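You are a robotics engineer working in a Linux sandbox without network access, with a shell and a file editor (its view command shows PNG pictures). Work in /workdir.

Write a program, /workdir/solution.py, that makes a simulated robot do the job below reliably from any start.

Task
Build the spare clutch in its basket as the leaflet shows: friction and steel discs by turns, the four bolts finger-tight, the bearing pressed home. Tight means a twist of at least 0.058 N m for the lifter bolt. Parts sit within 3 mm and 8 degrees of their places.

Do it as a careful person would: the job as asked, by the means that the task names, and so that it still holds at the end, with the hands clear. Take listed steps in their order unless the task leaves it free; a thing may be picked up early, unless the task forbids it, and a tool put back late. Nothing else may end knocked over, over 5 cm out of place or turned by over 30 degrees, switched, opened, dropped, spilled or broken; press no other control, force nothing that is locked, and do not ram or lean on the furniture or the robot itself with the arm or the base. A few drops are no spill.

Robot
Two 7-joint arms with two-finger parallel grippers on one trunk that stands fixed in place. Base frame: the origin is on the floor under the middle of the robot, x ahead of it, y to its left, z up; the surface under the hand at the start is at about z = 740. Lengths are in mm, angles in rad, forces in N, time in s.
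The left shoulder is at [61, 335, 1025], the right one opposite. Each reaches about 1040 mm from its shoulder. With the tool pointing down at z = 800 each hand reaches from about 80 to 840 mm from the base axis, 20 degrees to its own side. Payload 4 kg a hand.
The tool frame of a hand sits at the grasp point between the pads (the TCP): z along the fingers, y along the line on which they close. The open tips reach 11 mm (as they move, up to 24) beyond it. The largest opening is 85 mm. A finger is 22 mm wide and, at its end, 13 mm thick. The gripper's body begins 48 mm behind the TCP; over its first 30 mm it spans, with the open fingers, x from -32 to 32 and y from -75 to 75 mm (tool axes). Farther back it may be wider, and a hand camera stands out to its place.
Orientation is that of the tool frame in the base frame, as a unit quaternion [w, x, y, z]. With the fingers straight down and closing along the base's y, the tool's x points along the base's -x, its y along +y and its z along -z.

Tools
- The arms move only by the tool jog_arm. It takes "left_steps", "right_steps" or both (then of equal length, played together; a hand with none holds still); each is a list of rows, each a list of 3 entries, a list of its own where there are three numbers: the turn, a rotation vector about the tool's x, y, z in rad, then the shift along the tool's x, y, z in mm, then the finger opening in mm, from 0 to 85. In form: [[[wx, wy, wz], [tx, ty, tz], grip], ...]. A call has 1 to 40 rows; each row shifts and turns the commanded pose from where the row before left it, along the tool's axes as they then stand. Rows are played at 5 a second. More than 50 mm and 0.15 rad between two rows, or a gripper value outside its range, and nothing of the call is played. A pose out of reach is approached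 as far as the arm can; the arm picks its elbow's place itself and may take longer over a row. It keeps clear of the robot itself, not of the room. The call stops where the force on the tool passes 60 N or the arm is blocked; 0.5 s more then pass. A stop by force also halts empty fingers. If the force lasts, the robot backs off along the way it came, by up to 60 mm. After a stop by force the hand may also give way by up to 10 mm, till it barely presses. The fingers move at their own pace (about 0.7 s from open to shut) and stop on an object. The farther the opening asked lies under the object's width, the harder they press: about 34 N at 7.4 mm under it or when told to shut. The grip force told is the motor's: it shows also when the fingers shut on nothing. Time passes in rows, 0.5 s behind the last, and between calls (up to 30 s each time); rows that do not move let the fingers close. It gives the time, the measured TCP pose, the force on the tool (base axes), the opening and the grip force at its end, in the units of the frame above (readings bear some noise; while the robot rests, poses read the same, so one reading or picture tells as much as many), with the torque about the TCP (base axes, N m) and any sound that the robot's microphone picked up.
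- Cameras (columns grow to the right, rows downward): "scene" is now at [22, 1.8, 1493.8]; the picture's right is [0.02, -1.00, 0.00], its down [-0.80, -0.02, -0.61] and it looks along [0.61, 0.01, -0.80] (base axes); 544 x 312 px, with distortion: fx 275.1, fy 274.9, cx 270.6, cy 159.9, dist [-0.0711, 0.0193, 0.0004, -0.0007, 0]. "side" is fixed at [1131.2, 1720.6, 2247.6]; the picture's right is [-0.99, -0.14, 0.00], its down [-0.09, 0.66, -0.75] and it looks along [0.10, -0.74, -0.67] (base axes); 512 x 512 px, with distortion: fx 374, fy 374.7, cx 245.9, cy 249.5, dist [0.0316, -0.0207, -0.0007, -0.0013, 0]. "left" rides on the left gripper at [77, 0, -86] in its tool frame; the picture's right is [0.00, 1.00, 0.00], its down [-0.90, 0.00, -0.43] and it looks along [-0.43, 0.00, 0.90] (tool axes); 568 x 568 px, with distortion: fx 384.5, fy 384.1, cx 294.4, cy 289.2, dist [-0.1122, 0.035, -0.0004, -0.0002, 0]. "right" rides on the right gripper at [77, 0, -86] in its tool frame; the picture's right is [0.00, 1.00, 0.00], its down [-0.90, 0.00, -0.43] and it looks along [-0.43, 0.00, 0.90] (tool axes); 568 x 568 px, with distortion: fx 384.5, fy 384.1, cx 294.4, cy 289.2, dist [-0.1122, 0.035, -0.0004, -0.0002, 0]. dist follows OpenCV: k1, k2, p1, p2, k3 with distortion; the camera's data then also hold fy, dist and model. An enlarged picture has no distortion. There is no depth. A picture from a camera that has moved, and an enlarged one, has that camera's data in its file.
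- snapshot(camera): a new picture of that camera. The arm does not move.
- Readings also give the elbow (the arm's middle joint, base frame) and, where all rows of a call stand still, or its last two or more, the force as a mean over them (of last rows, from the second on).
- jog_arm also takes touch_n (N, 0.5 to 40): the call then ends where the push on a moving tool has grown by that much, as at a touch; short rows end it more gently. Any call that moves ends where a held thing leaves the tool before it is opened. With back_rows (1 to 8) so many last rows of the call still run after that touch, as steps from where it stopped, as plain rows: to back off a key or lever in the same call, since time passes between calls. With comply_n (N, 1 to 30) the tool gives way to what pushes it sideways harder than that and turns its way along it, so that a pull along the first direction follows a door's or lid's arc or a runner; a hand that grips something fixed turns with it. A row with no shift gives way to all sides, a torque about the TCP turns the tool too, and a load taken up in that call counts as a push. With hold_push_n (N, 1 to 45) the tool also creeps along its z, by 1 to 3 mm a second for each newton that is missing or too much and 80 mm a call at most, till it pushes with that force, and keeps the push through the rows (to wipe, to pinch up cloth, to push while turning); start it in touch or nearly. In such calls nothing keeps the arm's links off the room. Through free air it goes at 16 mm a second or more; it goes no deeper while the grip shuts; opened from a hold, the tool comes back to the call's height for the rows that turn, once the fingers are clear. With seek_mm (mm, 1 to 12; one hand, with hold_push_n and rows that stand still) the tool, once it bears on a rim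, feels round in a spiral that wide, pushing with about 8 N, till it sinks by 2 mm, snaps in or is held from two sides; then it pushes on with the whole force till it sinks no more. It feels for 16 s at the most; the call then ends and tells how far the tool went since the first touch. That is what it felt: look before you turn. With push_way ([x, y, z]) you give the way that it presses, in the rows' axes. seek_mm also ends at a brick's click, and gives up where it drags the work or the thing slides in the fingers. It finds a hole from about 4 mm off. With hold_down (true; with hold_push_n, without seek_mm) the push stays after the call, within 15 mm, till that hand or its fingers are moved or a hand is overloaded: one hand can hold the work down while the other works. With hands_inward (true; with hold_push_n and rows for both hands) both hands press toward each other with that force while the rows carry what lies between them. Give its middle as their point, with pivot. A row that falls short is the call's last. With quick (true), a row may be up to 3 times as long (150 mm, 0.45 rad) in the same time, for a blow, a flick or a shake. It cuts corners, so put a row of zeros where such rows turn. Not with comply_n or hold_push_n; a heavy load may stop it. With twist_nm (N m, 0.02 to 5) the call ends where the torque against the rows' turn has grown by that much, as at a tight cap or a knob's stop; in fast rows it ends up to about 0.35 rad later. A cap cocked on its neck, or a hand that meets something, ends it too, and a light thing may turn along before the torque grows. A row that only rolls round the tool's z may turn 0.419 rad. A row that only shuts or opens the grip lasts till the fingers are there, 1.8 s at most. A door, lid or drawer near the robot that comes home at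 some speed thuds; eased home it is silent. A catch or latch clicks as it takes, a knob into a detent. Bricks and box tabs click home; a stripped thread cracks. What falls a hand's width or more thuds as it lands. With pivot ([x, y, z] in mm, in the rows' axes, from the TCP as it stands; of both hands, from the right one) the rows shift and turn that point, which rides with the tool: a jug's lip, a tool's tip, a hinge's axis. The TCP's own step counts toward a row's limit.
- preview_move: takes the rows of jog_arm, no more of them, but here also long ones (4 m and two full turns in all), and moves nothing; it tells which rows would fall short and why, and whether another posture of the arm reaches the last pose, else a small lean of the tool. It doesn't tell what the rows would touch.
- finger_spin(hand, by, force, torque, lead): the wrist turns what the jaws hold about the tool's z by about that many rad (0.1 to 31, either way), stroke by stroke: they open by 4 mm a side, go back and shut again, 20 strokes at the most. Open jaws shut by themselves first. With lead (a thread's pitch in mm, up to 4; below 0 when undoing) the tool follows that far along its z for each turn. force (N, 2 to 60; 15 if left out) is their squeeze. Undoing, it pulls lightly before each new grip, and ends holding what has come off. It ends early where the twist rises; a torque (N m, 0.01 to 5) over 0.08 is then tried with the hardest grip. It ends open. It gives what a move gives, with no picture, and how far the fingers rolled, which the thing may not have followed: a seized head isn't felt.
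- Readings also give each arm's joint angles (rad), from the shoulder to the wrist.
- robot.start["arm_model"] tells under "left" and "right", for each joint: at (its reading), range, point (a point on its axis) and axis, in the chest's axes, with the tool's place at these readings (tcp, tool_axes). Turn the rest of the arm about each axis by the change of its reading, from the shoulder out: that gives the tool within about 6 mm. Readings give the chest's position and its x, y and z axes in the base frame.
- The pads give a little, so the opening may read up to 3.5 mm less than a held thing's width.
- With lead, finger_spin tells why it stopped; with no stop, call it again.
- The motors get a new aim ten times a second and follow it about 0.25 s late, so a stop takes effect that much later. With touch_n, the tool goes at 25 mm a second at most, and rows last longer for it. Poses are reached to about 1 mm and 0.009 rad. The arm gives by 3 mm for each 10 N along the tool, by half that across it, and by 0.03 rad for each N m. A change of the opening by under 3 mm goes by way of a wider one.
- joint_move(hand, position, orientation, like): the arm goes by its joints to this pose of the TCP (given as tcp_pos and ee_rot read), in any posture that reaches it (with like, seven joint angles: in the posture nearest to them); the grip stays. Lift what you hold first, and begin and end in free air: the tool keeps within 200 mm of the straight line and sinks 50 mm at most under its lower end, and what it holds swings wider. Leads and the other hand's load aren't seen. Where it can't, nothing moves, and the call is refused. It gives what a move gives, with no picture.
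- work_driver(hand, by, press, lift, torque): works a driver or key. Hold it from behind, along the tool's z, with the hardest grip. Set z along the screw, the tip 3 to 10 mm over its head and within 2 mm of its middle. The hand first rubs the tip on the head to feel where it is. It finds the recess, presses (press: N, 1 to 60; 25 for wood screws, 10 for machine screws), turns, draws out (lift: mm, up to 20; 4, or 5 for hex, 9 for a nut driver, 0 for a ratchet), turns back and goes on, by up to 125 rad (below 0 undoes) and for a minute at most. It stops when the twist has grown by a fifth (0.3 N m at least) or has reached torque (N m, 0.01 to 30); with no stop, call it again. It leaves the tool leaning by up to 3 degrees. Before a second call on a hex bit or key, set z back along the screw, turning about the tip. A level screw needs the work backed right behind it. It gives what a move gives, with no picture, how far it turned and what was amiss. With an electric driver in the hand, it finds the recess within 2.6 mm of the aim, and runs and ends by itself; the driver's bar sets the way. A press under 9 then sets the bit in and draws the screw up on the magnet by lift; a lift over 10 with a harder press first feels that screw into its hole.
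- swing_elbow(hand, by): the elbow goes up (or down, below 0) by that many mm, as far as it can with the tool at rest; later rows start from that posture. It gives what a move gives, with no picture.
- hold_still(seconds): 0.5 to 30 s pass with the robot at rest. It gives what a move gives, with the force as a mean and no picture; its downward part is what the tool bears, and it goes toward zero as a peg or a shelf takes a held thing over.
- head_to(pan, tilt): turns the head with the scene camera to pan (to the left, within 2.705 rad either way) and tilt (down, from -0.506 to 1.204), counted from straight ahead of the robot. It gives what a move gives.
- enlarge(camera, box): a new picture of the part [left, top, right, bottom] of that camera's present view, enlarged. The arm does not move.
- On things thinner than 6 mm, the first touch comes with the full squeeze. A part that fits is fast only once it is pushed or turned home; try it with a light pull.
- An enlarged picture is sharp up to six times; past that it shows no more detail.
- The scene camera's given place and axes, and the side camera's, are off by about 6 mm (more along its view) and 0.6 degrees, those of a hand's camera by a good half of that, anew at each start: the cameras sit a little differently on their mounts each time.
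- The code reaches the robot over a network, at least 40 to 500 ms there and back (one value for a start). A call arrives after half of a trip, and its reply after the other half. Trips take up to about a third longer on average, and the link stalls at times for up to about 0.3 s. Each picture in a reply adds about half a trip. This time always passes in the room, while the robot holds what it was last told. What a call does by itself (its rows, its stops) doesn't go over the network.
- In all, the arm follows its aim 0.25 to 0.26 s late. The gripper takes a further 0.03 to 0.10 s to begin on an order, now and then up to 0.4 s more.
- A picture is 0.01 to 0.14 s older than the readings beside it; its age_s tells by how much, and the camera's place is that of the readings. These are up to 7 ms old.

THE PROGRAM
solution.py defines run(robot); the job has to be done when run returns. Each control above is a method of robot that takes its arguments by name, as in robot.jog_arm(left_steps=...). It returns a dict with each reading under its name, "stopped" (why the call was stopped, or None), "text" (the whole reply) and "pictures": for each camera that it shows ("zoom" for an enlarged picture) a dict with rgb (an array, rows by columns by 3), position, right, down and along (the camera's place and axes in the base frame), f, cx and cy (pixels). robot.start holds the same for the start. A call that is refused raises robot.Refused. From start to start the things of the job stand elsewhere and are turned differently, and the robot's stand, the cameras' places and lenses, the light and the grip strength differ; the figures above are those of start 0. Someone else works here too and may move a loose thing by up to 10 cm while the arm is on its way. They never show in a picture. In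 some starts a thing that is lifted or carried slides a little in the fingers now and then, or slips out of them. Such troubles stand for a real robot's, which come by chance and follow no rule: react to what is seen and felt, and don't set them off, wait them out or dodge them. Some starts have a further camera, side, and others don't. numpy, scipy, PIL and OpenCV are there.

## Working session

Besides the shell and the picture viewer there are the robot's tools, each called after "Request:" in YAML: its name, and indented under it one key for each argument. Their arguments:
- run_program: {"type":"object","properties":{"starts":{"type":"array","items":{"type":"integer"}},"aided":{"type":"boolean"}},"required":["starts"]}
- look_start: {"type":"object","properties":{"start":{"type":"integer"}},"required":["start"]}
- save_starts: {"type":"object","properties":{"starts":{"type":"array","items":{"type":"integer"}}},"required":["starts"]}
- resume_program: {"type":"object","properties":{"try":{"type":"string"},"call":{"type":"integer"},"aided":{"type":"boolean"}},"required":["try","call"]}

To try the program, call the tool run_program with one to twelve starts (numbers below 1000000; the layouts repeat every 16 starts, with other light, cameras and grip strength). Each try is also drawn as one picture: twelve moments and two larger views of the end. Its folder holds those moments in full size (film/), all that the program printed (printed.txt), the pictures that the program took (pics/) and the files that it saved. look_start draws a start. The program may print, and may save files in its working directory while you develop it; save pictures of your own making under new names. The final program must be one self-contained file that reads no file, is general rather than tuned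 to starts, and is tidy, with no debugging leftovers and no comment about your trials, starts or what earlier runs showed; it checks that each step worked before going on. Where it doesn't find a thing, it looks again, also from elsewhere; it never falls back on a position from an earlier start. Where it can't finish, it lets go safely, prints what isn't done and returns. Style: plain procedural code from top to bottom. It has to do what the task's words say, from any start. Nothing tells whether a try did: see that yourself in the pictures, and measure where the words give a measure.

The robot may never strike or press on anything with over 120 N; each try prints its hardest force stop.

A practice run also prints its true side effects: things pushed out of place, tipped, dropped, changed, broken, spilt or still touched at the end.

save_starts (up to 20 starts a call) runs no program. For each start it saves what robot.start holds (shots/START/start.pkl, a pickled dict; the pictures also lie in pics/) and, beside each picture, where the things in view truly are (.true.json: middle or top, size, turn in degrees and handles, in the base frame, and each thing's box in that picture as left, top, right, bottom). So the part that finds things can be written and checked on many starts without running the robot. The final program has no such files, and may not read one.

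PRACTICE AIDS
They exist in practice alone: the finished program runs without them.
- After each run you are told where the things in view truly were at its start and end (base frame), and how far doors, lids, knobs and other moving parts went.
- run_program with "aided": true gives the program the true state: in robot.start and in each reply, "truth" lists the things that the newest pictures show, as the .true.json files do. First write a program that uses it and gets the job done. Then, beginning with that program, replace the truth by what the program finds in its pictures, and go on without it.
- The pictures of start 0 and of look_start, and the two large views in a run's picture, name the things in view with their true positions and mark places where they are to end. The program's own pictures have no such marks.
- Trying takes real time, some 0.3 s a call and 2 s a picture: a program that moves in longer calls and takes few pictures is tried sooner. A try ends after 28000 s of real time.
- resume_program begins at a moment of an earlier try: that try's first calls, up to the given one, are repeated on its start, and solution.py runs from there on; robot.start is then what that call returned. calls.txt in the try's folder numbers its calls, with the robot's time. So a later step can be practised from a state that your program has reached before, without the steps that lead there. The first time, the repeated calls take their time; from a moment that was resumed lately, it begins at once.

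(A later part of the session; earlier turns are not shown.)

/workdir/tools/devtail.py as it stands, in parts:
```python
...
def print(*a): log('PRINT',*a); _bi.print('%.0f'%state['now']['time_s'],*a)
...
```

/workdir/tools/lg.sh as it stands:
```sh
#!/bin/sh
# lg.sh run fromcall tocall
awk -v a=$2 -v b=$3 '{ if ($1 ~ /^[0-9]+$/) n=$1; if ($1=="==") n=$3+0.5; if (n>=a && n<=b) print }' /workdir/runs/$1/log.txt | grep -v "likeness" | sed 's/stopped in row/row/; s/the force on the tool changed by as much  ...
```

```bash
cd /workdir; n=$(grep -n "arm was blocked" runs/018_start12/log.txt | head -1 | cut -d: -f1); sed -n "$((n-7)),$((n+12))p" runs/018_start12/log.txt | cut -c1-190; grep -n "^== call" runs/018_start1/log.txt | tail -12; n=$(grep "^== call" runs/018_start1/log.txt | grep "tighten" | sed -n 4p | awk '{print $3}'); tools/lg.sh 018_start1 $n $((n+28)) 250
```

```text
  notice -> BEA(713.3 -336.0 740.6 h-0.7 l0.0)1.08 BOL(575.4 -245.3 748.2 h179.0 l82.9)0.85 | 2
    392 1105 jm r (676.6 -178.7 948.2 h104.9 l9.9) w24.0/0 F[0 0 1] e[-0.2 -1.4  0.9]   
    393 pic v110
  notice ->  | 2
    394 1111 jm r (478.3 -513.9 947.5 h30.1 l10.1) w24.0/0 F[0 0 0] e[-0.   0.3  0.2]   
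    395 pic v111
  notice ->  | 2
    396 1114 jm r (534.7 -517.2 950.6 h25.9 l9.8) w24.0/0 F[0 0 0] e[-116.6   -7.4    3.3] DQ0.39 STOP stopped (right hand): the arm was blocked  
  TROUBLE in travel the right arm was stopped on its way (stopped (right hand): the arm was blocked; the commanded pose is now the measured one)
PRINT Looking from elsewhere: the right arm was stopped on its way (stopped (right hand): the arm was blocked; the commanded pose is now the measured one).
    397 1116 jm r (579.2 -514.1 954.1 h28.0 l10.0) w24.0/0 F[ 0  2 -1] e[-74.1   0.6   6.8] DQ0.29 STOP stopped (right hand): the arm was blocked  
  TROUBLE in travel the right arm was stopped on its way (stopped (right hand): the arm was blocked; the commanded pose is now the measured one)
PRINT Looking from elsewhere: the right arm was stopped on its way (stopped (right hand): the arm was blocked; the commanded pose is now the measured one).
    398 1118 jm r (620.7 -514.2 942.4 h15.2 l20.2) w24.0/0 F[0 0 1] e[2.1 4.4 1.5]   
    399 pic v112
  notice ->  | 2
    400 1122 jm r (794.2 -345.2 940.7 h15.2 l19.9) w24.0/0 F[0 0 0] e[ 0.1  0.5 -0.2]   
    401 pic v113
  notice ->  | 2
    402 1125 jm r (792.7 -503.2 941.1 h0.2 l19.8) w24.0/0 F[0 0 0] e[0.9 1.9 0.2]   
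580:== call 336 t752 cpu259 install BOLT
613:== call 354 t788 cpu270 tighten 
635:== call 368 t967 cpu271 tighten 
657:== call 382 t1166 cpu273 tighten 
678:== call 395 t1347 cpu274 tighten 
699:== call 408 t1505 cpu275 tighten 
718:== call 419 t1538 cpu277 tighten 
737:== call 430 t1562 cpu278 tighten 
756:== call 441 t1586 cpu279 tighten 
775:== call 452 t1608 cpu281 true_up 
776:== call 452 t1608 cpu281 install BEARING
812:== call 472 t1650 cpu292 press_home 
395 pic v092
refine -> LIFTER (585.2 70.4 814.6 h-0.1 l0.0) from (585.1 70.7 814.8 h1.0 l0.0) 0.67 T[[0.2 0.4] z[815.0, 824.0] y180.0 t0]
best_turn -> BOLT (566.2 89.9 811.3 h-14.5 l0.0) 0.71 T[[0.2 0.9] z[812.0, 833.0] y109.0 t0]
== call 395 t1347 cpu274 tighten 
choose_grip -> right w10 c0.0 (603.9 51.0 854.3 h-179.9 l0.0)
396 1349 jm r (603.4 51.3 898.8 h179.8 l0.4) w19.5/0 F[ 0 -1  0] e[-0.5  0.3 -0.5]   
397 1350 jog r (603.5 51.4 899.1 h-179.7 l0.3) w23.6/0 F[0 1 0]   
398 pic v093
refine -> LIFTER (585.1 70.3 814.7 h-0.0 l0.0) from (585.2 70.4 814.8 h-0.1 l0.0) 0.69 T[[0.1 0.3] z[815.0, 824.0] y180.0 t0]
best_turn -> BOLT (603.6 51.1 816.5 h4.1 l0.4) 0.75 T[[-0.4  1.1] z[816.0, 838.0] y120.0 t0]
choose_grip -> right w10 c0.0 (604.2 51.2 854.3 h-175.9 l0.0)
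399 1351 jm r (604.0 51.5 883.6 h-176.0 l0.3) w23.6/0 F[0 1 0] e[-0.2  0.3 -0.7]   
400 1352 jm r (603.9 51.4 884.1 h-176.1 l0.3) w23.6/0 F[ 1  0 -1] e[-0.3  0.2 -0.2]   
401 1354 jog r (603.9 51.3 858.6 h-176.1 l0.3) w23.6/0 F[0 0 0]   
402 1355 jog r (603.2 51.3 853.3 h-176.1 l0.3) w23.6/0 F[1 0 0]   
403 1356 jm r (604.3 51.6 854.1 h-176.1 l0.3) w23.6/0 F[-1  0  0] e[ 0.1  0.4 -0.2]   
404 1416 finger_spin r (602.1 50.9 850.8 h43.4 l0.3) w15.5/0 F[1 0 1]   rolled 15.01/6 M[0.02, -0.02, 0.0]
405 1502 finger_spin r (603.2 50.4 848.7 h93.2 l0.2) w15.9/0 F[0 0 0] STOP the twist at the wrist rose to the torque asked for  rolled 14.713/8 M[-0.03, 0.02, 0.01]
EXTRA {'left_mean force': [0.05, -0.21, -0.18], 'right_mean force': [0.07, -0.02, 0.26], 'fingers rolled': 14.713, 'strokes': 8} the twist at the wrist rose to the torque asked for
406 1503 jog r (603.2 50.4 848.7 h93.2 l0.2) w19.7/0 F[0 0 0]   
407 1505 jog r (603.3 50.1 899.2 h93.2 l0.3) w19.7/0 F[-1  0  0]   
408 pic v094
refine -> LIFTER (584.9 69.6 814.6 h-0.7 l0.0) from (585.1 70.3 814.8 h-0.0 l0.0) 0.71 T[[-0.1 -0.4] z[815.0, 824.0] y179.0 t0]
best_turn -> BOLT (603.1 50.2 811.6 h-19.8 l0.2) 0.73 T[[0.1 0.2] z[812.0, 833.0] y157.0 t0]
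== call 408 t1505 cpu275 tighten 
choose_grip -> right w10 c0.0 (604.2 88.4 849.9 h75.8 l0.0)
409 1508 jm r (604.4 88.5 894.9 h75.9 l0.3) w19.7/0 F[-1  0  0] e[0.2 0.  0. ]   
410 1509 jog r (603.9 89.0 895.2 h75.9 l0.2) w24.1/0 F[ 0  0 -1]   
411 pic v095
refine -> LIFTER (584.7 69.8 814.6 h-0.7 l0.0) from (584.9 69.6 814.8 h-0.7 l0.0) 0.68 T[[-0.3 -0.2] z[815.0, 824.0] y179.0 t0]
best_turn -> BOLT (604.1 88.3 812.0 h19.1 l0.5) 0.76 T[[-0.9  0.4] z[812.0, 833.0] y20.0 t0]
choose_grip -> right w10 c0.0 (604.1 88.7 849.9 h79.1 l0.0)
412 1510 jm r (603.7 89.3 879.6 h79.0 l0.2) w24.1/0 F[ 0 -1  0] e[-0.3  0.6 -0.3]   
413 1511 jm r (603.9 89.3 880.2 h79.0 l0.1) w24.1/0 F[ 0 -1  0] e[-0.1  0.6  0.3]   
414 1513 jog r (604.8 89.4 854.5 h79.0 l0.2) w24.1/0 F[0 0 0]   
415 1514 jog r (604.1 89.4 850.6 h79.0 l0.1) w24.1/0 F[ 0 -1  0]   
416 1536 finger_spin r (604.1 89.6 849.7 h-81.9 l0.4) w16.0/0 F[-1 -1  0] STOP the twist at the wrist rose to the torque asked for  rolled 0.541/2 M[-0.01, 0.02, -0.01]
EXTRA {'left_mean force': [0.03, 0.19, -0.06], 'right_mean force': [-0.08, -0.15, -0.08], 'fingers rolled': 0.541, 'strokes': 2} the twist at the wrist rose to the torque asked for
417 1537 jog r (604.1 89.6 849.7 h-81.9 l0.4) w20.0/0 F[0 0 0]   
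418 1538 jog r (603.7 88.5 899.8 h-81.9 l0.4) w20.0/0 F[ 0 -1  0]   
419 pic v096
refine -> LIFTER (584.8 70.7 814.6 h-0.7 l0.0) from (584.7 69.8 814.8 h-0.7 l0.0) 0.64 T[[-0.2  1.7] z[815.0, 824.0] y179.0 t0]
best_turn -> BOLT (604.2 89.4 812.1 h44.5 l0.2) 0.75 T[[-0.8  1.4] z[812.0, 833.0] y-19.0 t0]
== call 419 t1538 cpu277 tighten 
choose_grip -> right w10 c0.0 (565.5 51.8 849.9 h-88.5 l0.0)
420 1541 jm r (565.6 52.0 895.5 h-88.3 l0.0) w20.0/0 F[-1  0  0] e[0.1 0.2 0.6]   
421 1542 jog r (565.6 52.0 895.2 h-88.3 l0.0) w24.0/0 F[-1  0  0]   
422 pic v097
refine -> LIFTER (584.5 70.8 814.6 h-0.7 l0.0) from (584.8 70.7 814.8 h-0.7 l0.0) 0.63 T[[-0.5  1.8] z[815.0, 824.0] y179.0 t0]
best_turn -> BOLT (564.7 52.1 812.0 h37.7 l2.2) 0.79 T[[-0.3  1.6] z[812.0, 833.0] y156.0 t0]
choose_grip -> right w10 c0.0 (565.2 51.9 849.9 h-82.3 l0.0)
423 1544 jm r (564.9 52.3 880.2 h-82.3 l0.1) w24.0/0 F[0 0 0] e[-0.3  0.3  0.3]   
```

```bash
cd /workdir; ls shots/12/pics shots/13/pics shots/3/pics runs/018_start13/film runs/018_start13/pics | head -70; grep -n "elbow" runs/018_start13/calls.txt | head -3; sed -n 795,800p runs/018_start13/calls.txt | cut -c1-400
```

```text
runs/018_start13/film:
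00_0s.png
01_70s.png
02_129s.png
03_188s.png
04_298s.png
05_472s.png
06_736s.png
07_964s.png
08_1191s.png
09_1411s.png
10_1749s.png
11_2105s.png

runs/018_start13/pics:
000_left.json
000_left.png
000_right.json
000_right.png
000_scene.json
000_scene.png
000_side.json
000_side.png
004_zoom.json
004_zoom.png
007_zoom.json
007_zoom.png
009_zoom.json
009_zoom.png
012_zoom.json
012_zoom.png
620_zoom.json
620_zoom.png
623_zoom.json
623_zoom.png
625_zoom.json
625_zoom.png
627_zoom.json
627_zoom.png
629_zoom.json
629_zoom.png
631_zoom.json
631_zoom.png
634_zoom.json
634_zoom.png
636_zoom.json
636_zoom.png
638_zoom.json
638_zoom.png
640_zoom.json
640_zoom.png
642_zoom.json
642_zoom.png
645_zoom.json
645_zoom.png
647_zoom.json
647_zoom.png
649_zoom.json
649_zoom.png
651_zoom.json
651_zoom.png
653_zoom.json
653_zoom.png
655_zoom.json
655_zoom.png
658_zoom.json
658_zoom.png
666_zoom.json
666_zoom.png
672_zoom.json
```

View /workdir/runs/018_start13/film.png

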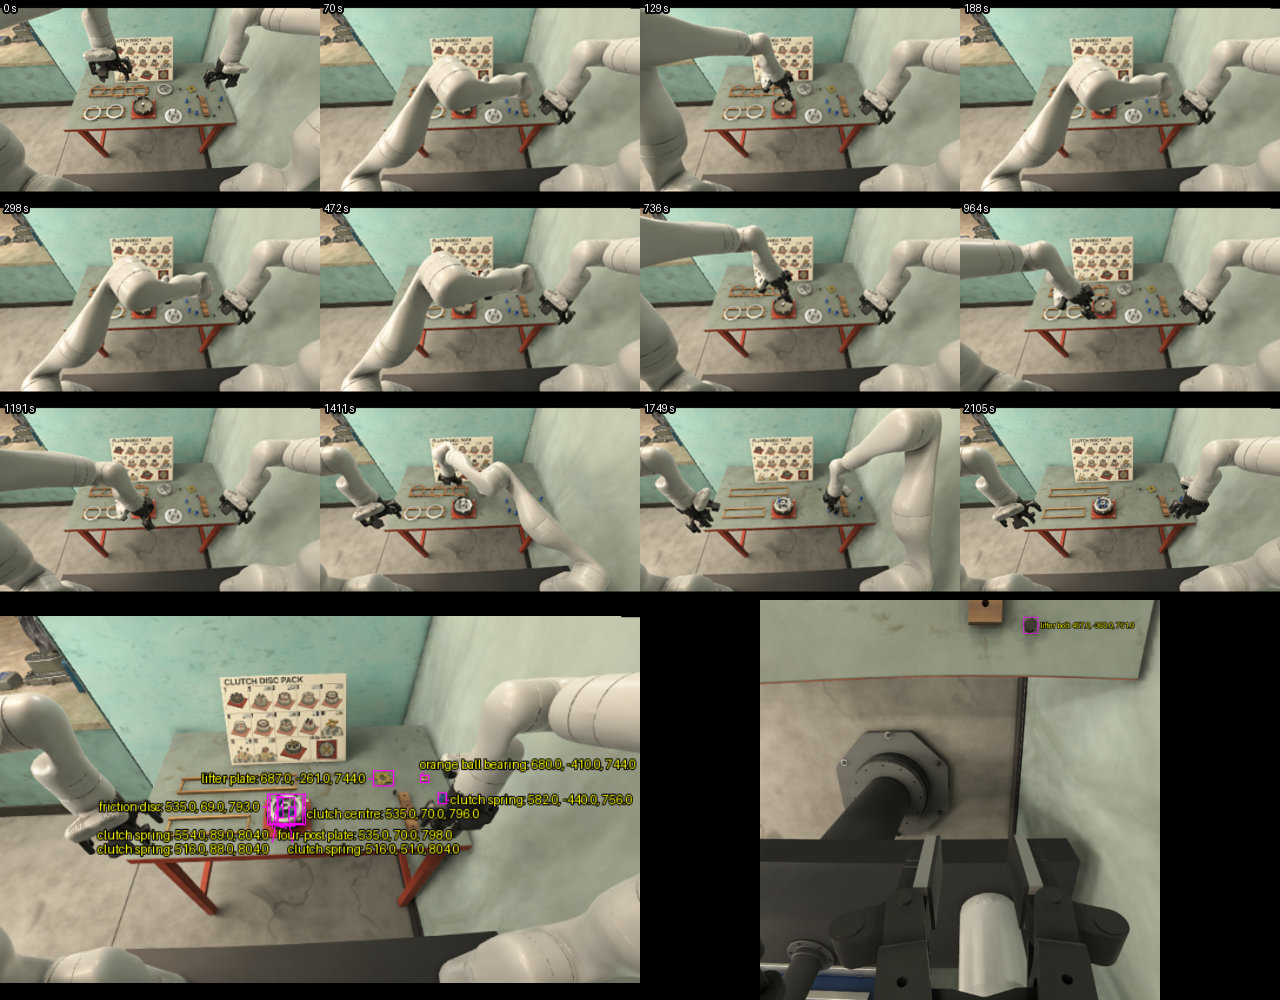

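```bash
cd /workdir; grep "^== call" runs/018_start13/log.txt; tools/lg.sh 018_start13 0 40 200 | head -70; tools/lg.sh 018_start13 560 625 170 | grep -v "pic v" | tail -30
```

```text
== call 0 t0 cpu5 calibrate 
== call 575 t1281 cpu25 calibrate 
== call 596 t1353 cpu43 install PLATE
== call 615 t1391 cpu47 install FRICTION
== call 635 t1446 cpu67 install STEEL
== call 656 t1492 cpu80 install FRICTION
== call 676 t1544 cpu95 install STEEL
== call 695 t1589 cpu111 install FRICTION
== call 717 t1647 cpu132 install CENTRE
== call 736 t1690 cpu143 install SPRING
== call 755 t1728 cpu150 install SPRING
== call 774 t1768 cpu157 install SPRING
== call 792 t1806 cpu165 install SPRING
locate_basket -> (538.0 60.0 740.0 h0.0 l0.0)
== call 0 t0 cpu5 calibrate 
1 7 jm r (329.6 -329.7 969.8 h-60.2 l0.3) w84.9/0 F[1 0 0] e[-0.4  0.3 -0.2] DQ0.23   
2 9 jm l (558.0 65.2 922.3 h15.1 l0.2) w85.1/0 F[ 0 -1  0] e[-0.2 -0.2 -0.6]   
3 pic v001
4 20 jm l (574.2 70.0 920.2 h-165.1 l20.0) w85.1/0 F[-1  0  0] e[-0.3  0.2  0.3]   
5 pic v002
6 23 jm l (534.6 62.2 1000.7 h149.8 l0.3) w85.1/0 F[0 0 1] e[-0.2  0.4 -0.3]   
7 pic v003
8 30 jm l (527.8 96.3 919.7 h-74.9 l20.1) w85.1/0 F[0 0 0] e[-0.4 -0.2 -0.2]   
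9 pic v004
10 32 jm l (528.5 97.1 945.1 h-75.0 l20.1) w85.1/0 F[ 0  0 -1] e[0.3 0.6 0.2]   
11 joint_move EXC it found no way there; nothing moved
12 34 jm l (500.4 21.7 899.8 h-75.0 l20.1) w85.1/0 F[ 0 -1  1] e[-0.2 -0.3 -0.7]   
13 joint_move EXC it found no way there; nothing moved
14 38 jm l (500.3 21.8 900.2 h-120.0 l49.9) w85.1/0 F[-1  0  0] e[-0.3 -0.2 -0.3]   
15 joint_move EXC it found no way there; nothing moved
16 joint_move EXC it found no way there; nothing moved
17 43 jm l (528.3 96.9 980.3 h-75.1 l20.1) w85.1/0 F[0 0 0] e[0.1 0.4 0.4]   
18 joint_move EXC it found no way there; nothing moved
19 45 jm l (500.3 21.7 935.2 h-75.1 l20.0) w85.1/0 F[ 0 -1  0] e[-0.3 -0.3 -0.3]   
20 joint_move EXC it found no way there; nothing moved
21 50 jm l (500.7 22.0 935.5 h-120.1 l49.8) w85.1/0 F[0 0 0] e[ 0.1 -0.   0. ]   
22 joint_move EXC it found no way there; nothing moved
23 joint_move EXC it found no way there; nothing moved
24 54 jm l (458.6 96.2 949.8 h-75.1 l19.9) w85.1/0 F[ 0  1 -1] e[ 0.4 -0.3 -0.1]   
25 joint_move EXC it found no way there; nothing moved
26 56 jm l (430.7 21.7 905.9 h-75.2 l19.8) w85.1/0 F[0 0 1] e[ 0.1 -0.3  0.4]   
27 joint_move EXC it found no way there; nothing moved
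28 61 jm l (431.2 22.2 906.1 h-120.0 l50.3) w85.1/0 F[0 0 0] e[0.6 0.2 0.6]   
29 joint_move EXC it found no way there; nothing moved
30 joint_move EXC it found no way there; nothing moved
31 66 jm l (528.9 96.2 945.2 h-74.9 l19.8) w85.1/0 F[1 0 0] e[ 0.7 -0.3  0.3]   
32 70 jm l (500.9 22.0 900.3 h-120.1 l49.8) w85.1/0 F[-1  0 -1] e[ 0.3 -0.  -0.2]   
33 joint_move EXC it found no way there; nothing moved
34 74 jm l (528.2 96.2 944.8 h-75.1 l19.8) w85.1/0 F[1 0 0] e[-0.  -0.3 -0.1]   
35 joint_move EXC it found no way there; nothing moved
36 77 jm l (500.3 22.0 901.7 h-75.2 l19.8) w85.1/0 F[ 0 -1  0] e[-0.3 -0.   1.2]   
37 81 jm l (500.7 21.8 901.2 h-119.9 l49.9) w85.1/0 F[0 1 0] e[ 0.1 -0.2  0.7]   
38 joint_move EXC it found no way there; nothing moved
39 87 jm l (500.4 22.3 899.9 h-75.1 l20.0) w85.1/0 F[-1 -1  0] e[-0.2  0.3 -0.6]   
40 joint_move EXC it found no way there; nothing moved
pick -> right
606 1376 jog r (472.4 -112.7 836.9 h-120.3 l0.0) w65.2/41 F[ 0  0 -2]   
607 1377 jm r (472.8 -112.7 861.1 h-120.3 l0.0) w65.2/41 F[ 0  0 -1] e[-0.1 -0.  -0.3]   
608 1379 jm r (533.7 69.4 854.2 h-135.0 l0.2) w65.2/41 F[ 0  0 -1] e[-0.7 -0.1 -0.4]   
check_hold (533.8 69.4 814.8 h0.0 l0.2)
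check_hold -> (533.8 69.6 814.8 h-0.1 l0.3) [ 0.2 -0.  -0.   0.  -0.1  0.2]0.67 T[[-0.1 -0.4] z[814.0, 854.0] y0.0 t0]
line_up -> (534.3 69.3 818.6 h-135.0 l0.2)
610 1381 jm r (534.5 69.5 845.3 h-135.0 l0.1) w65.2/41 F[ 0  1 -1] e[ 0.2  0.2 -0.3]   
611 1386 jog r (535.0 69.5 818.2 h-135.1 l0.1) w65.2/42 F[-1  0  0] STOP row 20: touch  
612 1387 jog r (535.0 69.5 818.1 h-135.1 l0.1) w72.6/0 F[0 0 0]   
613 1389 jog r (534.0 69.7 830.1 h-135.1 l0.1) w72.6/0 F[-1  0 -1]   
614 1391 jm r (531.1 56.4 913.5 h-104.9 l10.1) w72.6/0 F[1 0 0] e[ 0.2  0.3 -0.1]   
best_turn -> PLATE (535.0 70.1 778.9 h-0.1 l0.2) 0.73 T[[-0.   0.1] z[778.0, 818.0] y0.0 t0]
inspect -> PLATE (535.0 70.1 778.9 h-0.1 l0.2) seat (534.6 69.6 779.2 h-0.1 l0.0) in=True T[[-0.   0.1] z[778.0, 818.0] y0.0 t0]
== call 615 t1391 cpu47 install FRICTION
616 1394 jm r (636.8 17.3 1032.3 h-120.1 l20.2) w72.6/0 F[0 0 0] e[ 0.1 -0.8 -0.3]   
notice -> CEN(689.4 -73.6 741.1 h76.5 l0.0)1.09 FRI(684.5 99.2 750.8 h-55.4 l6.3)1.00 FRI(684.9 244.6 752.7 h27.8 l0.0)0.97 | 16
find -> FRICTION (684.5 99.2 750.8 h-55.4 l6.3) T[[-0.5 -1. ] z[752.0, 755.0] y-56.0 t0]
choose_grip -> right w15 c4.0 (686.8 147.3 774.2 h168.7 l16.7)
618 1410 jm r (686.8 147.5 818.7 h168.6 l16.8) w72.6/0 F[ 0  1 -1] e[-0.   0.2 -0.5]   
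619 1412 jog r (686.9 147.4 819.2 h168.6 l16.8) w24.1/0 F[1 0 0]   
closer -> FRICTION (684.4 99.4 752.7 h-11.3 l0.1) 0.75 T[[-0.6 -0.6] z[752.0, 755.0] y-56.0 t0]
refine -> FRICTION (684.3 99.3 753.0 h-56.1 l0.7) from (684.5 99.2 750.8 h-55.4 l6.3) 0.75 T[[-0.7 -0.7] z[752.0, 755.0] y-56.0 t0]
choose_grip -> right w15 c6.0 (684.5 150.3 768.9 h168.7 l24.0)
621 1421 jm r (685.0 150.5 819.3 h168.7 l24.1) w24.1/0 F[1 0 0] e[0.5 0.2 0.1] DQ0.12   
622 1424 jog r (684.5 151.0 772.9 h168.7 l24.1) w24.1/0 F[0 1 0]   
623 1426 jog r (685.3 149.9 768.8 h168.7 l24.1) w24.1/0 F[-1  0  0]   
624 1426 jm r (685.1 150.1 768.5 h168.7 l24.1) w24.1/0 F[1 1 0] e[ 0.6 -0.2 -0.4]   
625 1428 jog r (683.9 150.1 768.5 h168.7 l24.1) w16.1/42 F[0 0 0]   
pick -> right
```

```bash
cd /workdir; python - <<'E'
import cv2,numpy as np,glob,os
ims=[]
for s in (12,13,3):
    a=cv2.imread(f'shots/{s}/pics/000_scene.png'); ims.append(cv2.resize(a[:,200:],None,fx=1.5,fy=1.5,interpolation=cv2.INTER_CUBIC))
top=np.hstack(ims); ims=[]
for s in (12,13,3):
    f=f'shots/{s}/pics/000_side.png'
    a=cv2.imread(f) if os.path.exists(f) else np.zeros((512,512,3),np.uint8)
    ims.append(cv2.resize(a,(top.shape[1]//3,516)))
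b=np.hstack(ims); cv2.imwrite('out/a.png',np.vstack([top[:,:b.shape[1]],b]))
print(cv2.imread('runs/018_start13/film/10_1749s.png').shape)
E
grep -h " jm \| jog " runs/018_start*/log.txt | grep -v "STOP stopped (.*held" | python -c "
import sys,re
for l in sys.stdin:
    m=re.search(r'e\[(.*?)\]',l)
    if m and max(abs(float(x)) for x in m.group(1).split())>1.3: print(l.strip()[:150])
" | head -40
```

```text
(400, 640, 3)
241 588 jm r (807.0 -326.4 888.0 h149.9 l20.0) w24.2/0 F[0 0 0] e[-0.   1.7 -0.3]
392 1105 jm r (676.6 -178.7 948.2 h104.9 l9.9) w24.0/0 F[0 0 1] e[-0.2 -1.4  0.9]
396 1114 jm r (534.7 -517.2 950.6 h25.9 l9.8) w24.0/0 F[0 0 0] e[-116.6   -7.4    3.3] DQ0.39 STOP stopped (right hand): the arm was blocked
397 1116 jm r (579.2 -514.1 954.1 h28.0 l10.0) w24.0/0 F[ 0  2 -1] e[-74.1   0.6   6.8] DQ0.29 STOP stopped (right hand): the arm was blocked
398 1118 jm r (620.7 -514.2 942.4 h15.2 l20.2) w24.0/0 F[0 0 1] e[2.1 4.4 1.5]
402 1125 jm r (792.7 -503.2 941.1 h0.2 l19.8) w24.0/0 F[0 0 0] e[0.9 1.9 0.2]
404 1130 jm r (502.5 -4.4 947.6 h90.0 l10.1) w24.0/0 F[0 0 1] e[0.4 1.5 0.3]
795 1816 jm r (581.3 -438.9 832.9 h15.9 l1.1) w24.3/0 F[0 4 3] e[0.2 1.5 0.8]
798 1821 jm r (579.3 -434.2 831.6 h26.3 l2.2) w32.2/0 F[-4 10 -1] e[-1.7  6.4 -0.5] DQ0.11
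810 1845 jm r (578.7 -435.0 830.3 h26.5 l2.4) w32.2/0 F[-3 11 -2] e[-2.2  5.7 -1.8] DQ0.11
848 1947 jm r (634.3 112.5 940.8 h0.0 l19.7) w32.2/0 F[1 0 0] e[ 1.  -1.7 -0.6]
333 814 jm r (387.9 -495.3 824.2 h-39.4 l1.9) w17.8/0 F[-1  8  4] e[0.5 2.6 1.4] DQ0.10
383 974 jm r (747.1 -460.9 940.7 h15.5 l19.9) w24.0/0 F[ 1 -1  0] e[1.5 5.4 0.5]
776 2510 jm r (623.1 -463.3 941.4 h15.5 l19.8) w18.2/0 F[2 2 1] e[2.8 3.5 0.8]
40 150 jm r (595.5 -199.1 1036.7 h-180.0 l0.5) w85.2/0 F[0 0 0] e[-0.9  1.4  0.7]
175 504 jm r (585.8 -29.6 856.5 h-88.8 l0.3) w26.5/30 F[-1 -1  1] e[ 0.4 -0.   1.4]
352 938 jm r (705.1 -511.8 946.8 h30.2 l9.8) w23.9/0 F[0 0 0] e[ 0.1  2.1 -0.8]
446 1091 jm r (722.9 -413.4 942.5 h15.4 l20.0) w18.3/0 F[0 0 0] e[1.6 4.5 1.7]
```

View /workdir/out/a.png

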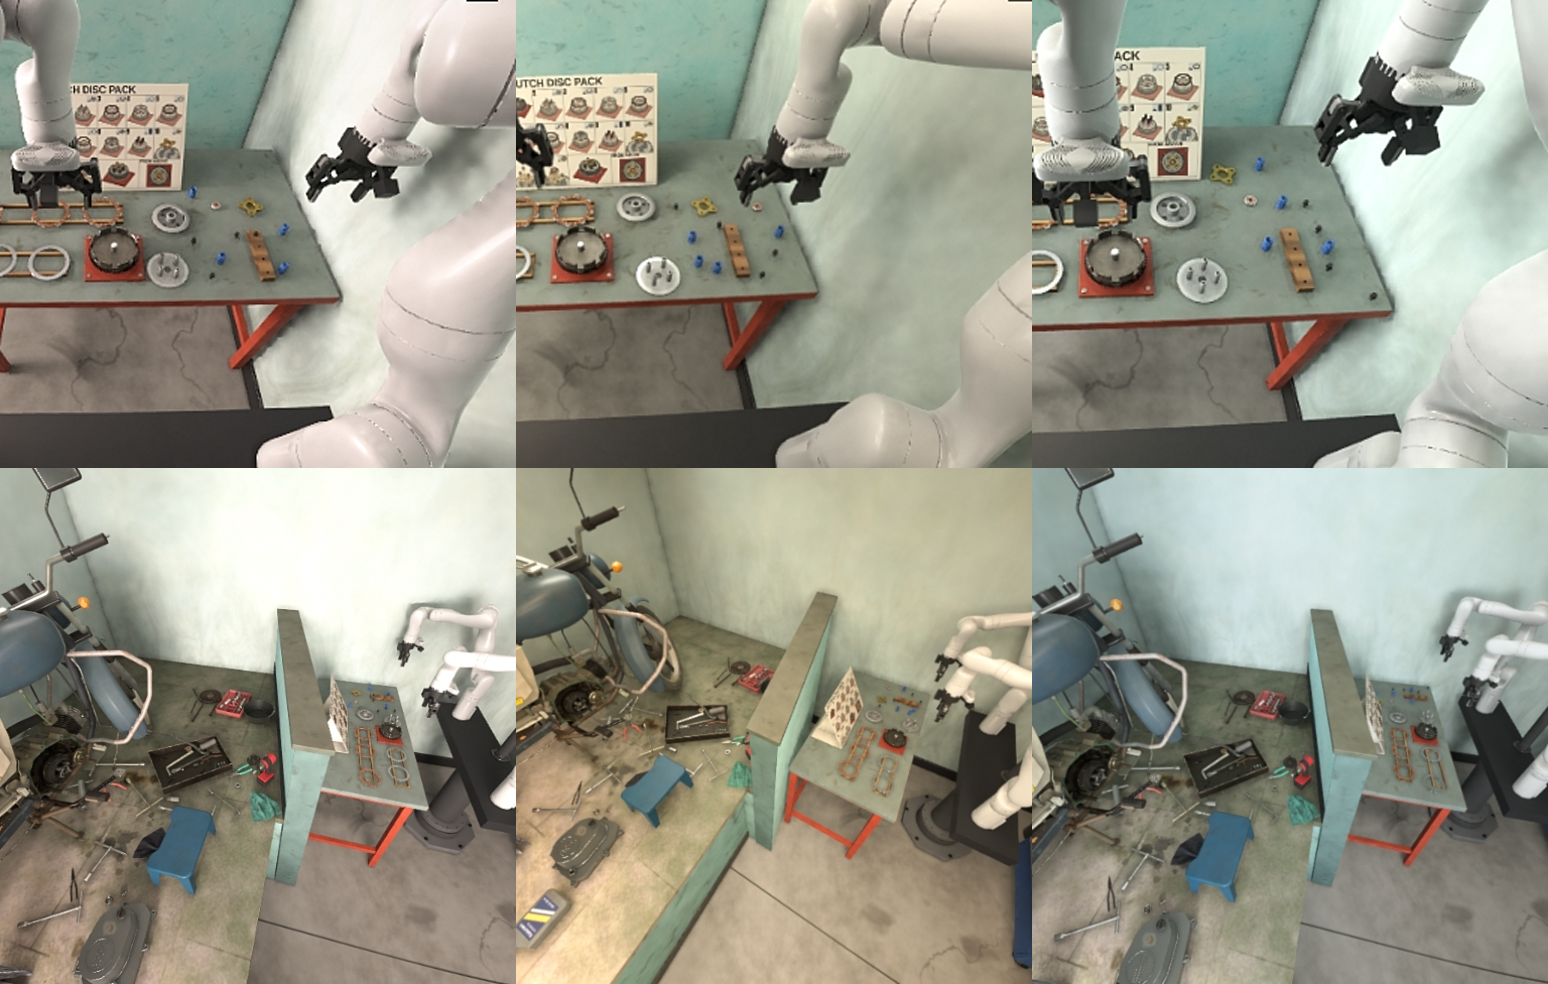

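```bash
cd /workdir; for s in 1 2 5 15; do echo "## $s"; n=$(grep "^== call" runs/018_start$s/log.txt | grep "press_home" | awk '{print $3}'); tools/lg.sh 018_start$s $((n-8)) 9999 200 | grep -v "pic v\|choose"; grep "finger_spin" runs/018_start$s/log.txt | sed 's/.*F\[[^]]*\]//; s/the twist at the wrist rose to the torque asked for/TW/' | tr -s ' ' | tr '\n' ';'; echo; done
```

```text
## 1
464 1638 jm r (754.3 -98.5 874.2 h-89.1 l35.9) w28.1/45 F[-1  0  0] e[-0.2 -0.1 -0.2]   
465 1641 jm r (584.6 63.3 875.3 h-89.2 l36.1) w28.1/45 F[0 0 0] e[-0.1  0.4 -0.1]   
check_hold (584.5 71.2 847.6 h75.8 l0.1)
check_hold -> (584.5 71.4 847.4 h75.8 l0.0) [ 0.  -0.   0.4 -0.1 -0.1 -0.1]0.82 
refine -> LIFTER (584.5 70.4 814.7 h0.8 l0.0) from (584.6 70.7 814.8 h0.8 l0.0) 0.67 T[[-0.5  0.4] z[815.0, 824.0] y-179.0 t0]
line_up -> (584.6 62.2 847.7 h-89.2 l36.1)
467 1642 jm r (584.1 62.2 857.0 h-89.3 l36.1) w28.1/45 F[ 0  0 -1] e[-0.5 -0.1 -0. ]   
468 1644 jog r (584.3 62.2 848.8 h-89.4 l36.1) w28.1/45 F[0 0 1]   
469 1645 jog r (584.3 62.2 848.8 h-89.2 l36.1) w34.3/0 F[0 0 0]   
470 1646 jog r (585.2 61.9 868.5 h-89.2 l36.0) w34.3/0 F[-1  0  1]   
471 1650 jm r (605.9 70.7 921.0 h-0.2 l9.9) w34.3/0 F[ 0 -1  0] e[0.2 0.3 0.5]   
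refine -> LIFTER (584.0 70.3 814.6 h0.8 l0.0) from (584.5 70.4 814.8 h0.8 l0.0) 0.59 T[[-1.   0.3] z[815.0, 824.0] y-179.0 t0]
best_turn -> BEARING (583.7 70.4 818.6 h1.1 l0.6) 0.72 
inspect -> BEARING (583.7 70.4 818.6 h1.1 l0.6) seat (584.0 70.3 819.8 h0.8 l0.0) in=True 
== call 472 t1650 cpu292 press_home 
473 1651 jm r (583.8 71.4 895.1 h0.7 l0.2) w34.3/0 F[0 1 0] e[-0.1  1.   0.7]   
474 1653 jog r (583.8 71.3 894.9 h0.7 l0.2) w0.1/36 F[0 0 0]   
refine -> LIFTER (583.8 70.4 814.7 h0.8 l0.0) from (584.0 70.3 814.8 h0.8 l0.0) 0.57 T[[-1.2  0.4] z[815.0, 824.0] y-179.0 t0]
476 1654 jm r (583.8 71.2 894.9 h0.7 l0.2) w0.1/36 F[0 0 0] e[-0.   0.8  0.5]   
477 1656 jog r (582.1 70.6 856.5 h0.7 l0.3) w0.1/36 F[0 1 0]   
478 1658 jog r (583.0 70.6 853.0 h0.7 l0.3) w0.1/36 F[ 0  0 -1]   
479 1658 jm r (584.2 70.7 852.5 h0.7 l0.2) w0.1/36 F[ 0 -1  0] e[0.4 0.3 0.1]   
480 1661 jog r (584.5 70.8 849.3 h0.6 l0.4) w0.1/35 F[-7 -8 30]  HEARD snap 
EXTRA {'left_mean force': [-0.08, 0.02, 0.12], 'right_mean force': [-6.02, -5.73, 23.04], "right joints allow a turn about the tool's z of": [5.934, -0.698], 'heard': 'snap'} None
481 1662 jog r (583.9 70.3 857.1 h0.6 l0.1) w0.1/36 F[ 1  0 -2]   
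482 1664 jog r (584.2 70.9 856.9 h0.6 l0.1) w49.7/0 F[-1  0  0]   
483 1664 jog r (584.2 71.0 865.3 h0.6 l0.1) w49.7/0 F[1 0 0]   
484 1666 jm r (605.1 70.0 918.1 h-0.2 l10.0) w49.7/0 F[ 0 -1  0] e[ 0.  -0.4 -0.4]   
refine -> LIFTER (584.1 70.4 814.6 h0.8 l0.0) from (583.8 70.4 814.8 h0.8 l0.0) 0.59 T[[-0.9  0.4] z[815.0, 824.0] y-179.0 t0]
best_turn -> BEARING (584.1 70.3 817.2 h0.9 l0.6) 0.73 
inspect -> BEARING (584.1 70.3 817.2 h0.9 l0.6) seat (584.1 70.4 817.8 h0.8 l0.0) in=True 
PRINT The clutch is built.
486 1670 jm r (329.3 -300.0 970.0 h-59.9 l0.3) w49.7/0 F[ 0  0 -1] e[-0.7 -0.  -0.1]   
END 1669.8 None cpu 292.477597448
 rolled 16.755/6 M[-0.01, 0.04, 0.0]; rolled 15.708/6 M[-0.01, -0.01, 0.03]; STOP TW rolled 2.234/3 M[-0.07, -0.02, -0.03]; rolled 16.93/6 M[0.01, 0.0, -0.01]; rolled 15.882/6 M[-0.01, 0.02, 0.0]; STOP TW rolled 3.142/5 M[0.03, 0.02, 0.0]; rolled 15.882/6 M[-0.01, 0.0, 0.0]; rolled 15.708/6 M[-0.01, -0.04, -0.03]; STOP TW rolled 4.712/4 M[-0.02, 0.01, 0.01]; rolled 15.01/6 M[0.02, -0.02, 0.0]; STOP TW rolled 14.713/8 M[-0.03, 0.02, 0.01]; STOP TW rolled 0.541/2 M[-0.01, 0.02, -0.01]; STOP TW rolled 0.192/2 M[0.01, -0.04, 0.01]; STOP TW rolled 0.035/2 M[-0.02, -0.01, 0.0]; STOP TW rolled 0.035/2 M[-0.03, 0.0, -0.01];
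## 2
544 1992 jog r (606.1 -313.0 821.4 h74.7 l0.2) w27.2/22 F[1 0 0]   
545 1995 jm r (435.1 69.2 873.1 h89.4 l0.3) w27.2/22 F[ 0  0 -1] e[-0.3  0.1  0. ]   
check_hold (435.0 69.6 847.4 h14.4 l0.3)
check_hold -> (435.6 69.2 846.0 h14.3 l0.5) [ 0.3 -0.6  1.4 -0.1  0.5  0. ]0.79 
refine -> LIFTER (435.5 69.1 814.2 h-0.4 l0.0) from (435.4 69.4 814.3 h-0.4 l0.0) 0.68 T[[ 1.5 -0.9] z[815.0, 824.0] y89.0 t0]
line_up -> (434.8 68.9 846.5 h89.6 l0.5)
547 1997 jm r (434.3 69.2 856.0 h89.4 l0.8) w27.2/22 F[0 1 0] e[-0.6  0.3  0.2]   
548 1999 jog r (435.0 69.2 847.1 h89.4 l0.8) w27.2/22 F[0 1 0]   
549 2000 jog r (435.0 69.1 847.0 h89.4 l0.9) w34.4/0 F[0 1 0]   
550 2002 jog r (435.3 69.2 867.5 h89.4 l0.9) w34.4/0 F[0 0 1]   
551 2003 jm r (434.9 90.4 920.4 h89.8 l9.9) w34.4/0 F[0 0 0] e[-0.6  0.   0.3]   
refine -> LIFTER (435.8 69.2 814.2 h-0.4 l0.0) from (435.5 69.1 814.3 h-0.4 l0.0) 0.57 T[[ 1.8 -0.8] z[815.0, 824.0] y89.0 t0]
best_turn -> BEARING (435.9 69.3 817.7 h-0.4 l0.2) 0.79 
inspect -> BEARING (435.9 69.3 817.7 h-0.4 l0.2) seat (435.8 69.2 819.3 h-0.4 l0.0) in=True 
== call 552 t2003 cpu339 press_home 
553 2006 jm r (436.0 69.3 893.5 h104.7 l0.1) w34.4/0 F[0 0 0] e[ 0.2  0.1 -0.5]   
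554 2007 jog r (435.7 69.3 893.9 h104.7 l0.3) w0.0/16 F[0 0 0]   
refine -> LIFTER (435.3 69.4 814.2 h-0.5 l0.0) from (435.8 69.2 814.3 h-0.4 l0.0) 0.58 T[[ 1.3 -0.6] z[815.0, 824.0] y89.0 t0]
556 2009 jm r (435.7 69.3 893.8 h104.7 l0.3) w0.0/16 F[0 0 0] e[ 0.3 -0.1 -0.2]   
557 2012 jog r (436.4 69.0 857.1 h104.7 l0.1) w0.0/16 F[0 0 0]   
558 2014 jog r (435.9 69.2 851.6 h104.7 l0.1) w0.0/16 F[-1  0  0]   
559 2016 jog r (436.3 69.8 848.9 h104.7 l0.3) w0.0/12 F[-6 -8 30]  HEARD snap 
EXTRA {'left_mean force': [-0.15, -0.05, 0.23], 'right_mean force': [-4.47, -5.82, 24.01], "right joints allow a turn about the tool's z of": [1.571, -5.934], 'heard': 'snap'} None
560 2018 jog r (435.5 68.8 859.9 h104.7 l0.3) w0.0/16 F[0 0 0]   
561 2020 jog r (435.7 68.8 860.1 h104.7 l0.3) w50.0/0 F[0 0 0]   
562 2021 jog r (436.7 68.8 864.0 h104.7 l0.3) w50.0/0 F[0 0 0]   
563 2022 jm r (435.4 90.4 918.4 h90.2 l10.1) w50.0/0 F[ 0 -1 -1] e[ 0.  -0.3  0.3]   
refine -> LIFTER (435.6 69.4 814.2 h-0.5 l0.0) from (435.3 69.4 814.3 h-0.5 l0.0) 0.55 T[[ 1.6 -0.6] z[815.0, 824.0] y89.0 t0]
best_turn -> BEARING (435.6 70.1 815.6 h-0.3 l0.3) 0.80 
inspect -> BEARING (435.6 70.1 815.6 h-0.3 l0.3) seat (435.6 69.4 817.3 h-0.5 l0.0) in=True 
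PRINT The clutch is built.
565 2026 jm r (329.9 -300.0 969.9 h90.2 l0.3) w50.0/0 F[1 0 1] e[-0.1  0.   0.3]   
END 2026.4 None cpu 339.495797863
 rolled 16.057/6 M[0.03, 0.03, 0.0]; rolled 15.708/6 M[0.0, 0.04, -0.01]; STOP TW rolled 3.997/4 M[0.03, -0.01, 0.0]; rolled 15.184/6 M[0.02, 0.03, -0.02]; rolled 15.708/6 M[-0.01, -0.02, 0.0]; STOP it turns too hard, or the strokes slip, at about 0.08 N m rolled 4.154/4 M[0.02, -0.03, 0.01]; STOP TW rolled 0.733/2 M[0.02, -0.01, -0.01]; rolled 17.279/7 M[-0.05, -0.03, 0.01]; rolled 15.708/6 M[-0.01, 0.01, -0.03]; STOP TW rolled 3.368/4 M[-0.02, 0.02, -0.03]; rolled 15.184/6 M[-0.01, -0.02, 0.01]; STOP it turns too hard, or the strokes slip, at about 0.10 N m rolled 13.579/7 M[-0.01, 0.01, 0.0]; STOP TW rolled 0.733/2 M[0.0, -0.01, -0.03]; STOP TW rolled 0.367/2 M[-0.01, -0.03, -0.01]; STOP TW rolled 0.663/2 M[0.01, 0.01, 0.01]; STOP TW rolled 0.297/2 M[-0.01, -0.05, -0.01]; STOP TW rolled 0.192/2 M[0.0, -0.01, -0.02];
## 5
455 1766 jog r (734.6 -186.8 822.0 h-179.2 l0.2) w27.4/33 F[-1  0 -1]   
456 1768 jm r (535.7 71.7 874.2 h179.5 l0.1) w27.4/33 F[ 0  1 -1] e[ 0.7  0.3 -0.1]   
check_hold (534.8 71.7 848.4 h-0.5 l0.1)
check_hold -> (534.8 72.2 847.6 h-0.5 l0.7) [-0.1 -0.5  0.8  0.1  0.8  0. ]0.78 
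refine -> LIFTER (534.3 71.4 815.4 h-0.8 l0.0) from (534.2 71.4 815.5 h-0.7 l0.0) 0.60 T[[0.3 0.4] z[815.0, 824.0] y89.0 t0]
line_up -> (535.5 70.9 847.1 h179.3 l0.8)
458 1770 jm r (536.5 71.1 856.0 h179.5 l0.6) w27.4/33 F[-1  1  0] e[ 1.   0.2 -0.4]   
459 1772 jog r (535.0 71.4 848.9 h179.5 l0.6) w27.4/32 F[ 0  0 -1]   
460 1774 jog r (535.0 71.4 848.9 h179.5 l0.6) w34.5/0 F[ 0  0 -1]   
461 1775 jog r (536.2 71.2 868.7 h179.5 l0.6) w34.5/0 F[0 0 0]   
462 1777 jm r (514.8 76.6 921.4 h164.9 l10.2) w34.5/0 F[0 0 0] e[ 1.1 -0.3  0.2]   
refine -> LIFTER (534.1 71.4 815.4 h-0.8 l0.0) from (534.3 71.4 815.5 h-0.8 l0.0) 0.55 T[[0.1 0.4] z[815.0, 824.0] y89.0 t0]
best_turn -> BEARING (534.7 71.4 820.4 h-0.9 l0.7) 0.68 
inspect -> BEARING (534.7 71.4 820.4 h-0.9 l0.7) seat (534.1 71.4 820.5 h-0.8 l0.0) in=True 
== call 463 t1777 cpu269 press_home 
464 1780 jm r (534.8 71.2 895.2 h149.3 l0.1) w34.5/0 F[ 1  1 -1] e[ 0.7 -0.2  0.1]   
465 1781 jog r (534.7 71.2 895.1 h149.4 l0.1) w0.3/24 F[-1  0  1]   
refine -> LIFTER (534.1 71.7 815.3 h-0.8 l0.0) from (534.1 71.4 815.5 h-0.8 l0.0) 0.53 T[[0.1 0.7] z[815.0, 824.0] y89.0 t0]
467 1783 jm r (534.7 71.2 895.0 h149.4 l0.1) w0.3/24 F[0 0 0] e[ 0.7 -0.5 -0.1]   
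468 1786 jog r (534.2 72.5 857.1 h149.4 l0.2) w0.3/24 F[0 0 0]   
469 1788 jog r (534.0 71.8 852.0 h149.3 l0.2) w0.3/24 F[0 0 0]   
470 1791 jog r (534.9 72.5 850.0 h149.4 l0.4) w0.3/23 F[-8 -6 29]  HEARD snap 
EXTRA {'left_mean force': [0.0, -0.14, 0.0], 'right_mean force': [-5.84, -5.08, 23.48], "right joints allow a turn about the tool's z of": [2.269, -4.887], 'heard': 'snap'} None
471 1792 jog r (533.5 72.9 858.9 h149.4 l0.2) w0.3/24 F[-1  0  0]   
472 1794 jog r (533.7 72.9 859.4 h149.4 l0.2) w50.0/0 F[0 0 0]   
473 1795 jog r (534.3 72.3 866.6 h149.3 l0.2) w50.0/0 F[-1  0 -1]   
474 1797 jm r (519.3 86.6 919.5 h134.9 l9.9) w50.0/0 F[0 0 0] e[ 0.3 -0.1  0.3]   
refine -> LIFTER (534.0 71.5 815.3 h-0.8 l0.0) from (534.1 71.7 815.5 h-0.8 l0.0) 0.56 T[[0.  0.5] z[815.0, 824.0] y89.0 t0]
best_turn -> BEARING (534.0 71.6 817.9 h-0.5 l0.5) 0.70 
inspect -> BEARING (534.0 71.6 817.9 h-0.5 l0.5) seat (534.0 71.5 818.5 h-0.8 l0.0) in=True 
PRINT The clutch is built.
476 1802 jm r (330.2 -300.1 970.6 h60.2 l0.3) w50.0/0 F[1 1 0] e[ 0.2 -0.1 -0.2]   
END 1801.8 None cpu 269.771393739
 rolled 17.977/6 M[-0.02, -0.02, 0.01]; rolled 15.464/7 M[0.02, -0.01, 0.02]; STOP TW rolled 2.182/3 M[-0.03, -0.02, -0.01]; rolled 15.01/6 M[-0.02, 0.0, -0.05]; rolled 15.708/6 M[0.0, 0.0, -0.02]; STOP it turns too hard, or the strokes slip, at about 0.08 N m rolled 4.154/4 M[0.01, 0.03, -0.03]; STOP TW rolled 0.297/2 M[0.02, -0.01, -0.02]; rolled 17.104/6 M[0.01, -0.04, 0.03]; STOP TW rolled 12.793/7 M[0.01, -0.03, 0.02]; rolled 14.835/6 M[0.02, -0.01, -0.02]; rolled 15.708/6 M[0.02, -0.04, -0.01]; STOP TW rolled 5.166/4 M[-0.02, -0.02, 0.03]; STOP TW rolled 0.0/2 M[-0.01, -0.01, 0.0]; STOP TW rolled 0.471/2 M[0.01, -0.01, 0.04]; STOP TW rolled 0.035/2 M[-0.01, 0.01, 0.01]; STOP TW rolled 0.663/2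 M[0.02, 0.01, 0.02];
## 15
517 1860 jm r (607.2 -174.8 846.4 h150.1 l0.2) w28.0/26 F[0 0 0] e[ 0.5  0.4 -0.4]   
518 1863 jm r (483.4 71.4 874.3 h178.5 l0.3) w28.0/26 F[ 0 -1  0] e[-0.3  0.3  0.1]   
check_hold (483.6 71.5 848.0 h28.5 l0.3)
check_hold -> (483.5 71.4 847.3 h28.5 l0.6) [-0.1  0.   0.7 -0.6  0.3 -0. ]0.79 
refine -> LIFTER (483.8 71.1 814.8 h-1.5 l0.0) from (483.8 71.1 814.9 h-1.5 l0.0) 0.64 T[[-0.2  1.1] z[815.0, 824.0] y179.0 t0]
line_up -> (484.0 70.9 846.8 h178.5 l0.7)
520 1864 jm r (483.9 71.1 855.6 h178.5 l0.8) w28.0/26 F[-1  0 -1] e[-0.1  0.2 -0.6]   
521 1866 jog r (484.0 70.9 848.8 h178.5 l0.7) w28.0/26 F[-1 -1  2]   
522 1868 jog r (484.1 71.0 847.4 h178.5 l0.7) w33.7/0 F[ 0  0 -1]   
523 1869 jog r (484.1 70.9 867.9 h178.5 l0.9) w33.7/0 F[ 0 -1  0]   
524 1871 jm r (463.2 76.8 921.2 h165.0 l10.0) w33.7/0 F[1 0 0] e[-0.1  0.2  0.5]   
refine -> LIFTER (483.6 70.9 814.8 h-1.5 l0.0) from (483.8 71.1 814.9 h-1.5 l0.0) 0.52 T[[-0.4  0.9] z[815.0, 824.0] y179.0 t0]
best_turn -> BEARING (483.9 70.9 820.3 h-1.5 l5.5) 0.71 
inspect -> BEARING (483.9 70.9 820.3 h-1.5 l5.5) seat (483.6 70.9 819.9 h-1.5 l0.0) in=True 
== call 525 t1871 cpu333 press_home 
526 1874 jm r (483.4 71.0 894.7 h148.7 l0.1) w33.7/0 F[1 0 0] e[-0.2  0.1  0.1]   
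527 1876 jog r (483.4 71.0 894.8 h148.7 l0.1) w0.0/21 F[0 0 0]   
refine -> LIFTER (483.8 70.9 814.7 h-1.5 l0.0) from (483.6 70.9 814.9 h-1.5 l0.0) 0.48 T[[-0.2  0.9] z[815.0, 824.0] y179.0 t0]
529 1877 jm r (483.4 71.0 894.8 h148.7 l0.1) w0.0/21 F[0 1 0] e[-0.4  0.1  0.2]   
530 1880 jog r (484.5 70.8 857.1 h148.7 l0.1) w0.0/21 F[0 0 0]   
531 1881 jog r (484.7 70.6 852.9 h148.7 l0.1) w0.0/21 F[0 0 0]   
532 1882 jm r (483.7 70.8 852.7 h148.7 l0.1) w0.0/21 F[0 0 1] e[-0.1 -0.1  0.1]   
533 1885 jog r (484.4 71.4 849.3 h148.7 l0.2) w0.0/16 F[-8 -8 30]  HEARD snap 
EXTRA {'left_mean force': [0.1, -0.05, -0.14], 'right_mean force': [-6.45, -6.7, 23.95], "right joints allow a turn about the tool's z of": [2.269, -5.061], 'heard': 'snap'} None
534 1886 jog r (483.4 71.0 860.7 h148.7 l0.2) w0.0/21 F[0 0 0]   
535 1888 jog r (483.4 70.9 860.4 h148.7 l0.1) w50.6/0 F[0 1 0]   
536 1889 jog r (483.4 70.5 864.1 h148.7 l0.2) w50.6/0 F[ 0 -1  1]   
537 1891 jm r (468.3 86.2 918.5 h134.9 l9.7) w50.6/0 F[ 0 -1 -1] e[-0.5  0.2 -0.2]   
refine -> LIFTER (483.4 70.8 814.8 h-1.5 l0.0) from (483.8 70.9 814.9 h-1.5 l0.0) 0.56 T[[-0.6 -0.2] z[815.0, 824.0] y179.0 t0]
best_turn -> BEARING (483.2 71.0 816.9 h-1.7 l0.4) 0.76 
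inspect -> BEARING (483.2 71.0 816.9 h-1.7 l0.4) seat (483.4 70.8 817.9 h-1.5 l0.0) in=True 
PRINT The clutch is built.
539 1895 jm r (330.1 -300.7 970.5 h149.7 l0.2) w50.6/0 F[ 0  1 -1] e[ 0.1 -0.7  0.3]   
END 1895.1 None cpu 334.389767125
 rolled 15.882/6 M[0.0, -0.01, 0.0]; rolled 15.708/6 M[0.02, -0.01, 0.06]; STOP TW rolled 3.264/4 M[-0.01, -0.02, 0.01]; rolled 15.01/6 M[0.03, -0.02, 0.01]; rolled 15.708/6 M[0.01, -0.01, 0.02]; STOP it turns too hard, or the strokes slip, at about 0.09 N m rolled 4.154/4 M[0.01, -0.03, 0.03]; STOP TW rolled 0.314/2 M[-0.01, 0.0, -0.01]; rolled 17.104/6 M[0.01, 0.0, -0.01]; rolled 15.708/6 M[0.0, -0.04, 0.0]; STOP TW rolled 3.822/4 M[-0.02, 0.0, -0.03]; rolled 15.01/6 M[0.0, -0.01, 0.0]; STOP TW rolled 14.137/7 M[-0.01, 0.02, 0.03]; STOP TW rolled 0.559/2 M[-0.01, -0.02, 0.0]; STOP TW rolled 0.471/2 M[-0.05, 0.02, -0.02]; STOP TW rolled 0.035/2 M[0.0, 0.02, -0.02]; STOP TW rolled 0.035/2 M[0.01, 0.01, -0.05];
```

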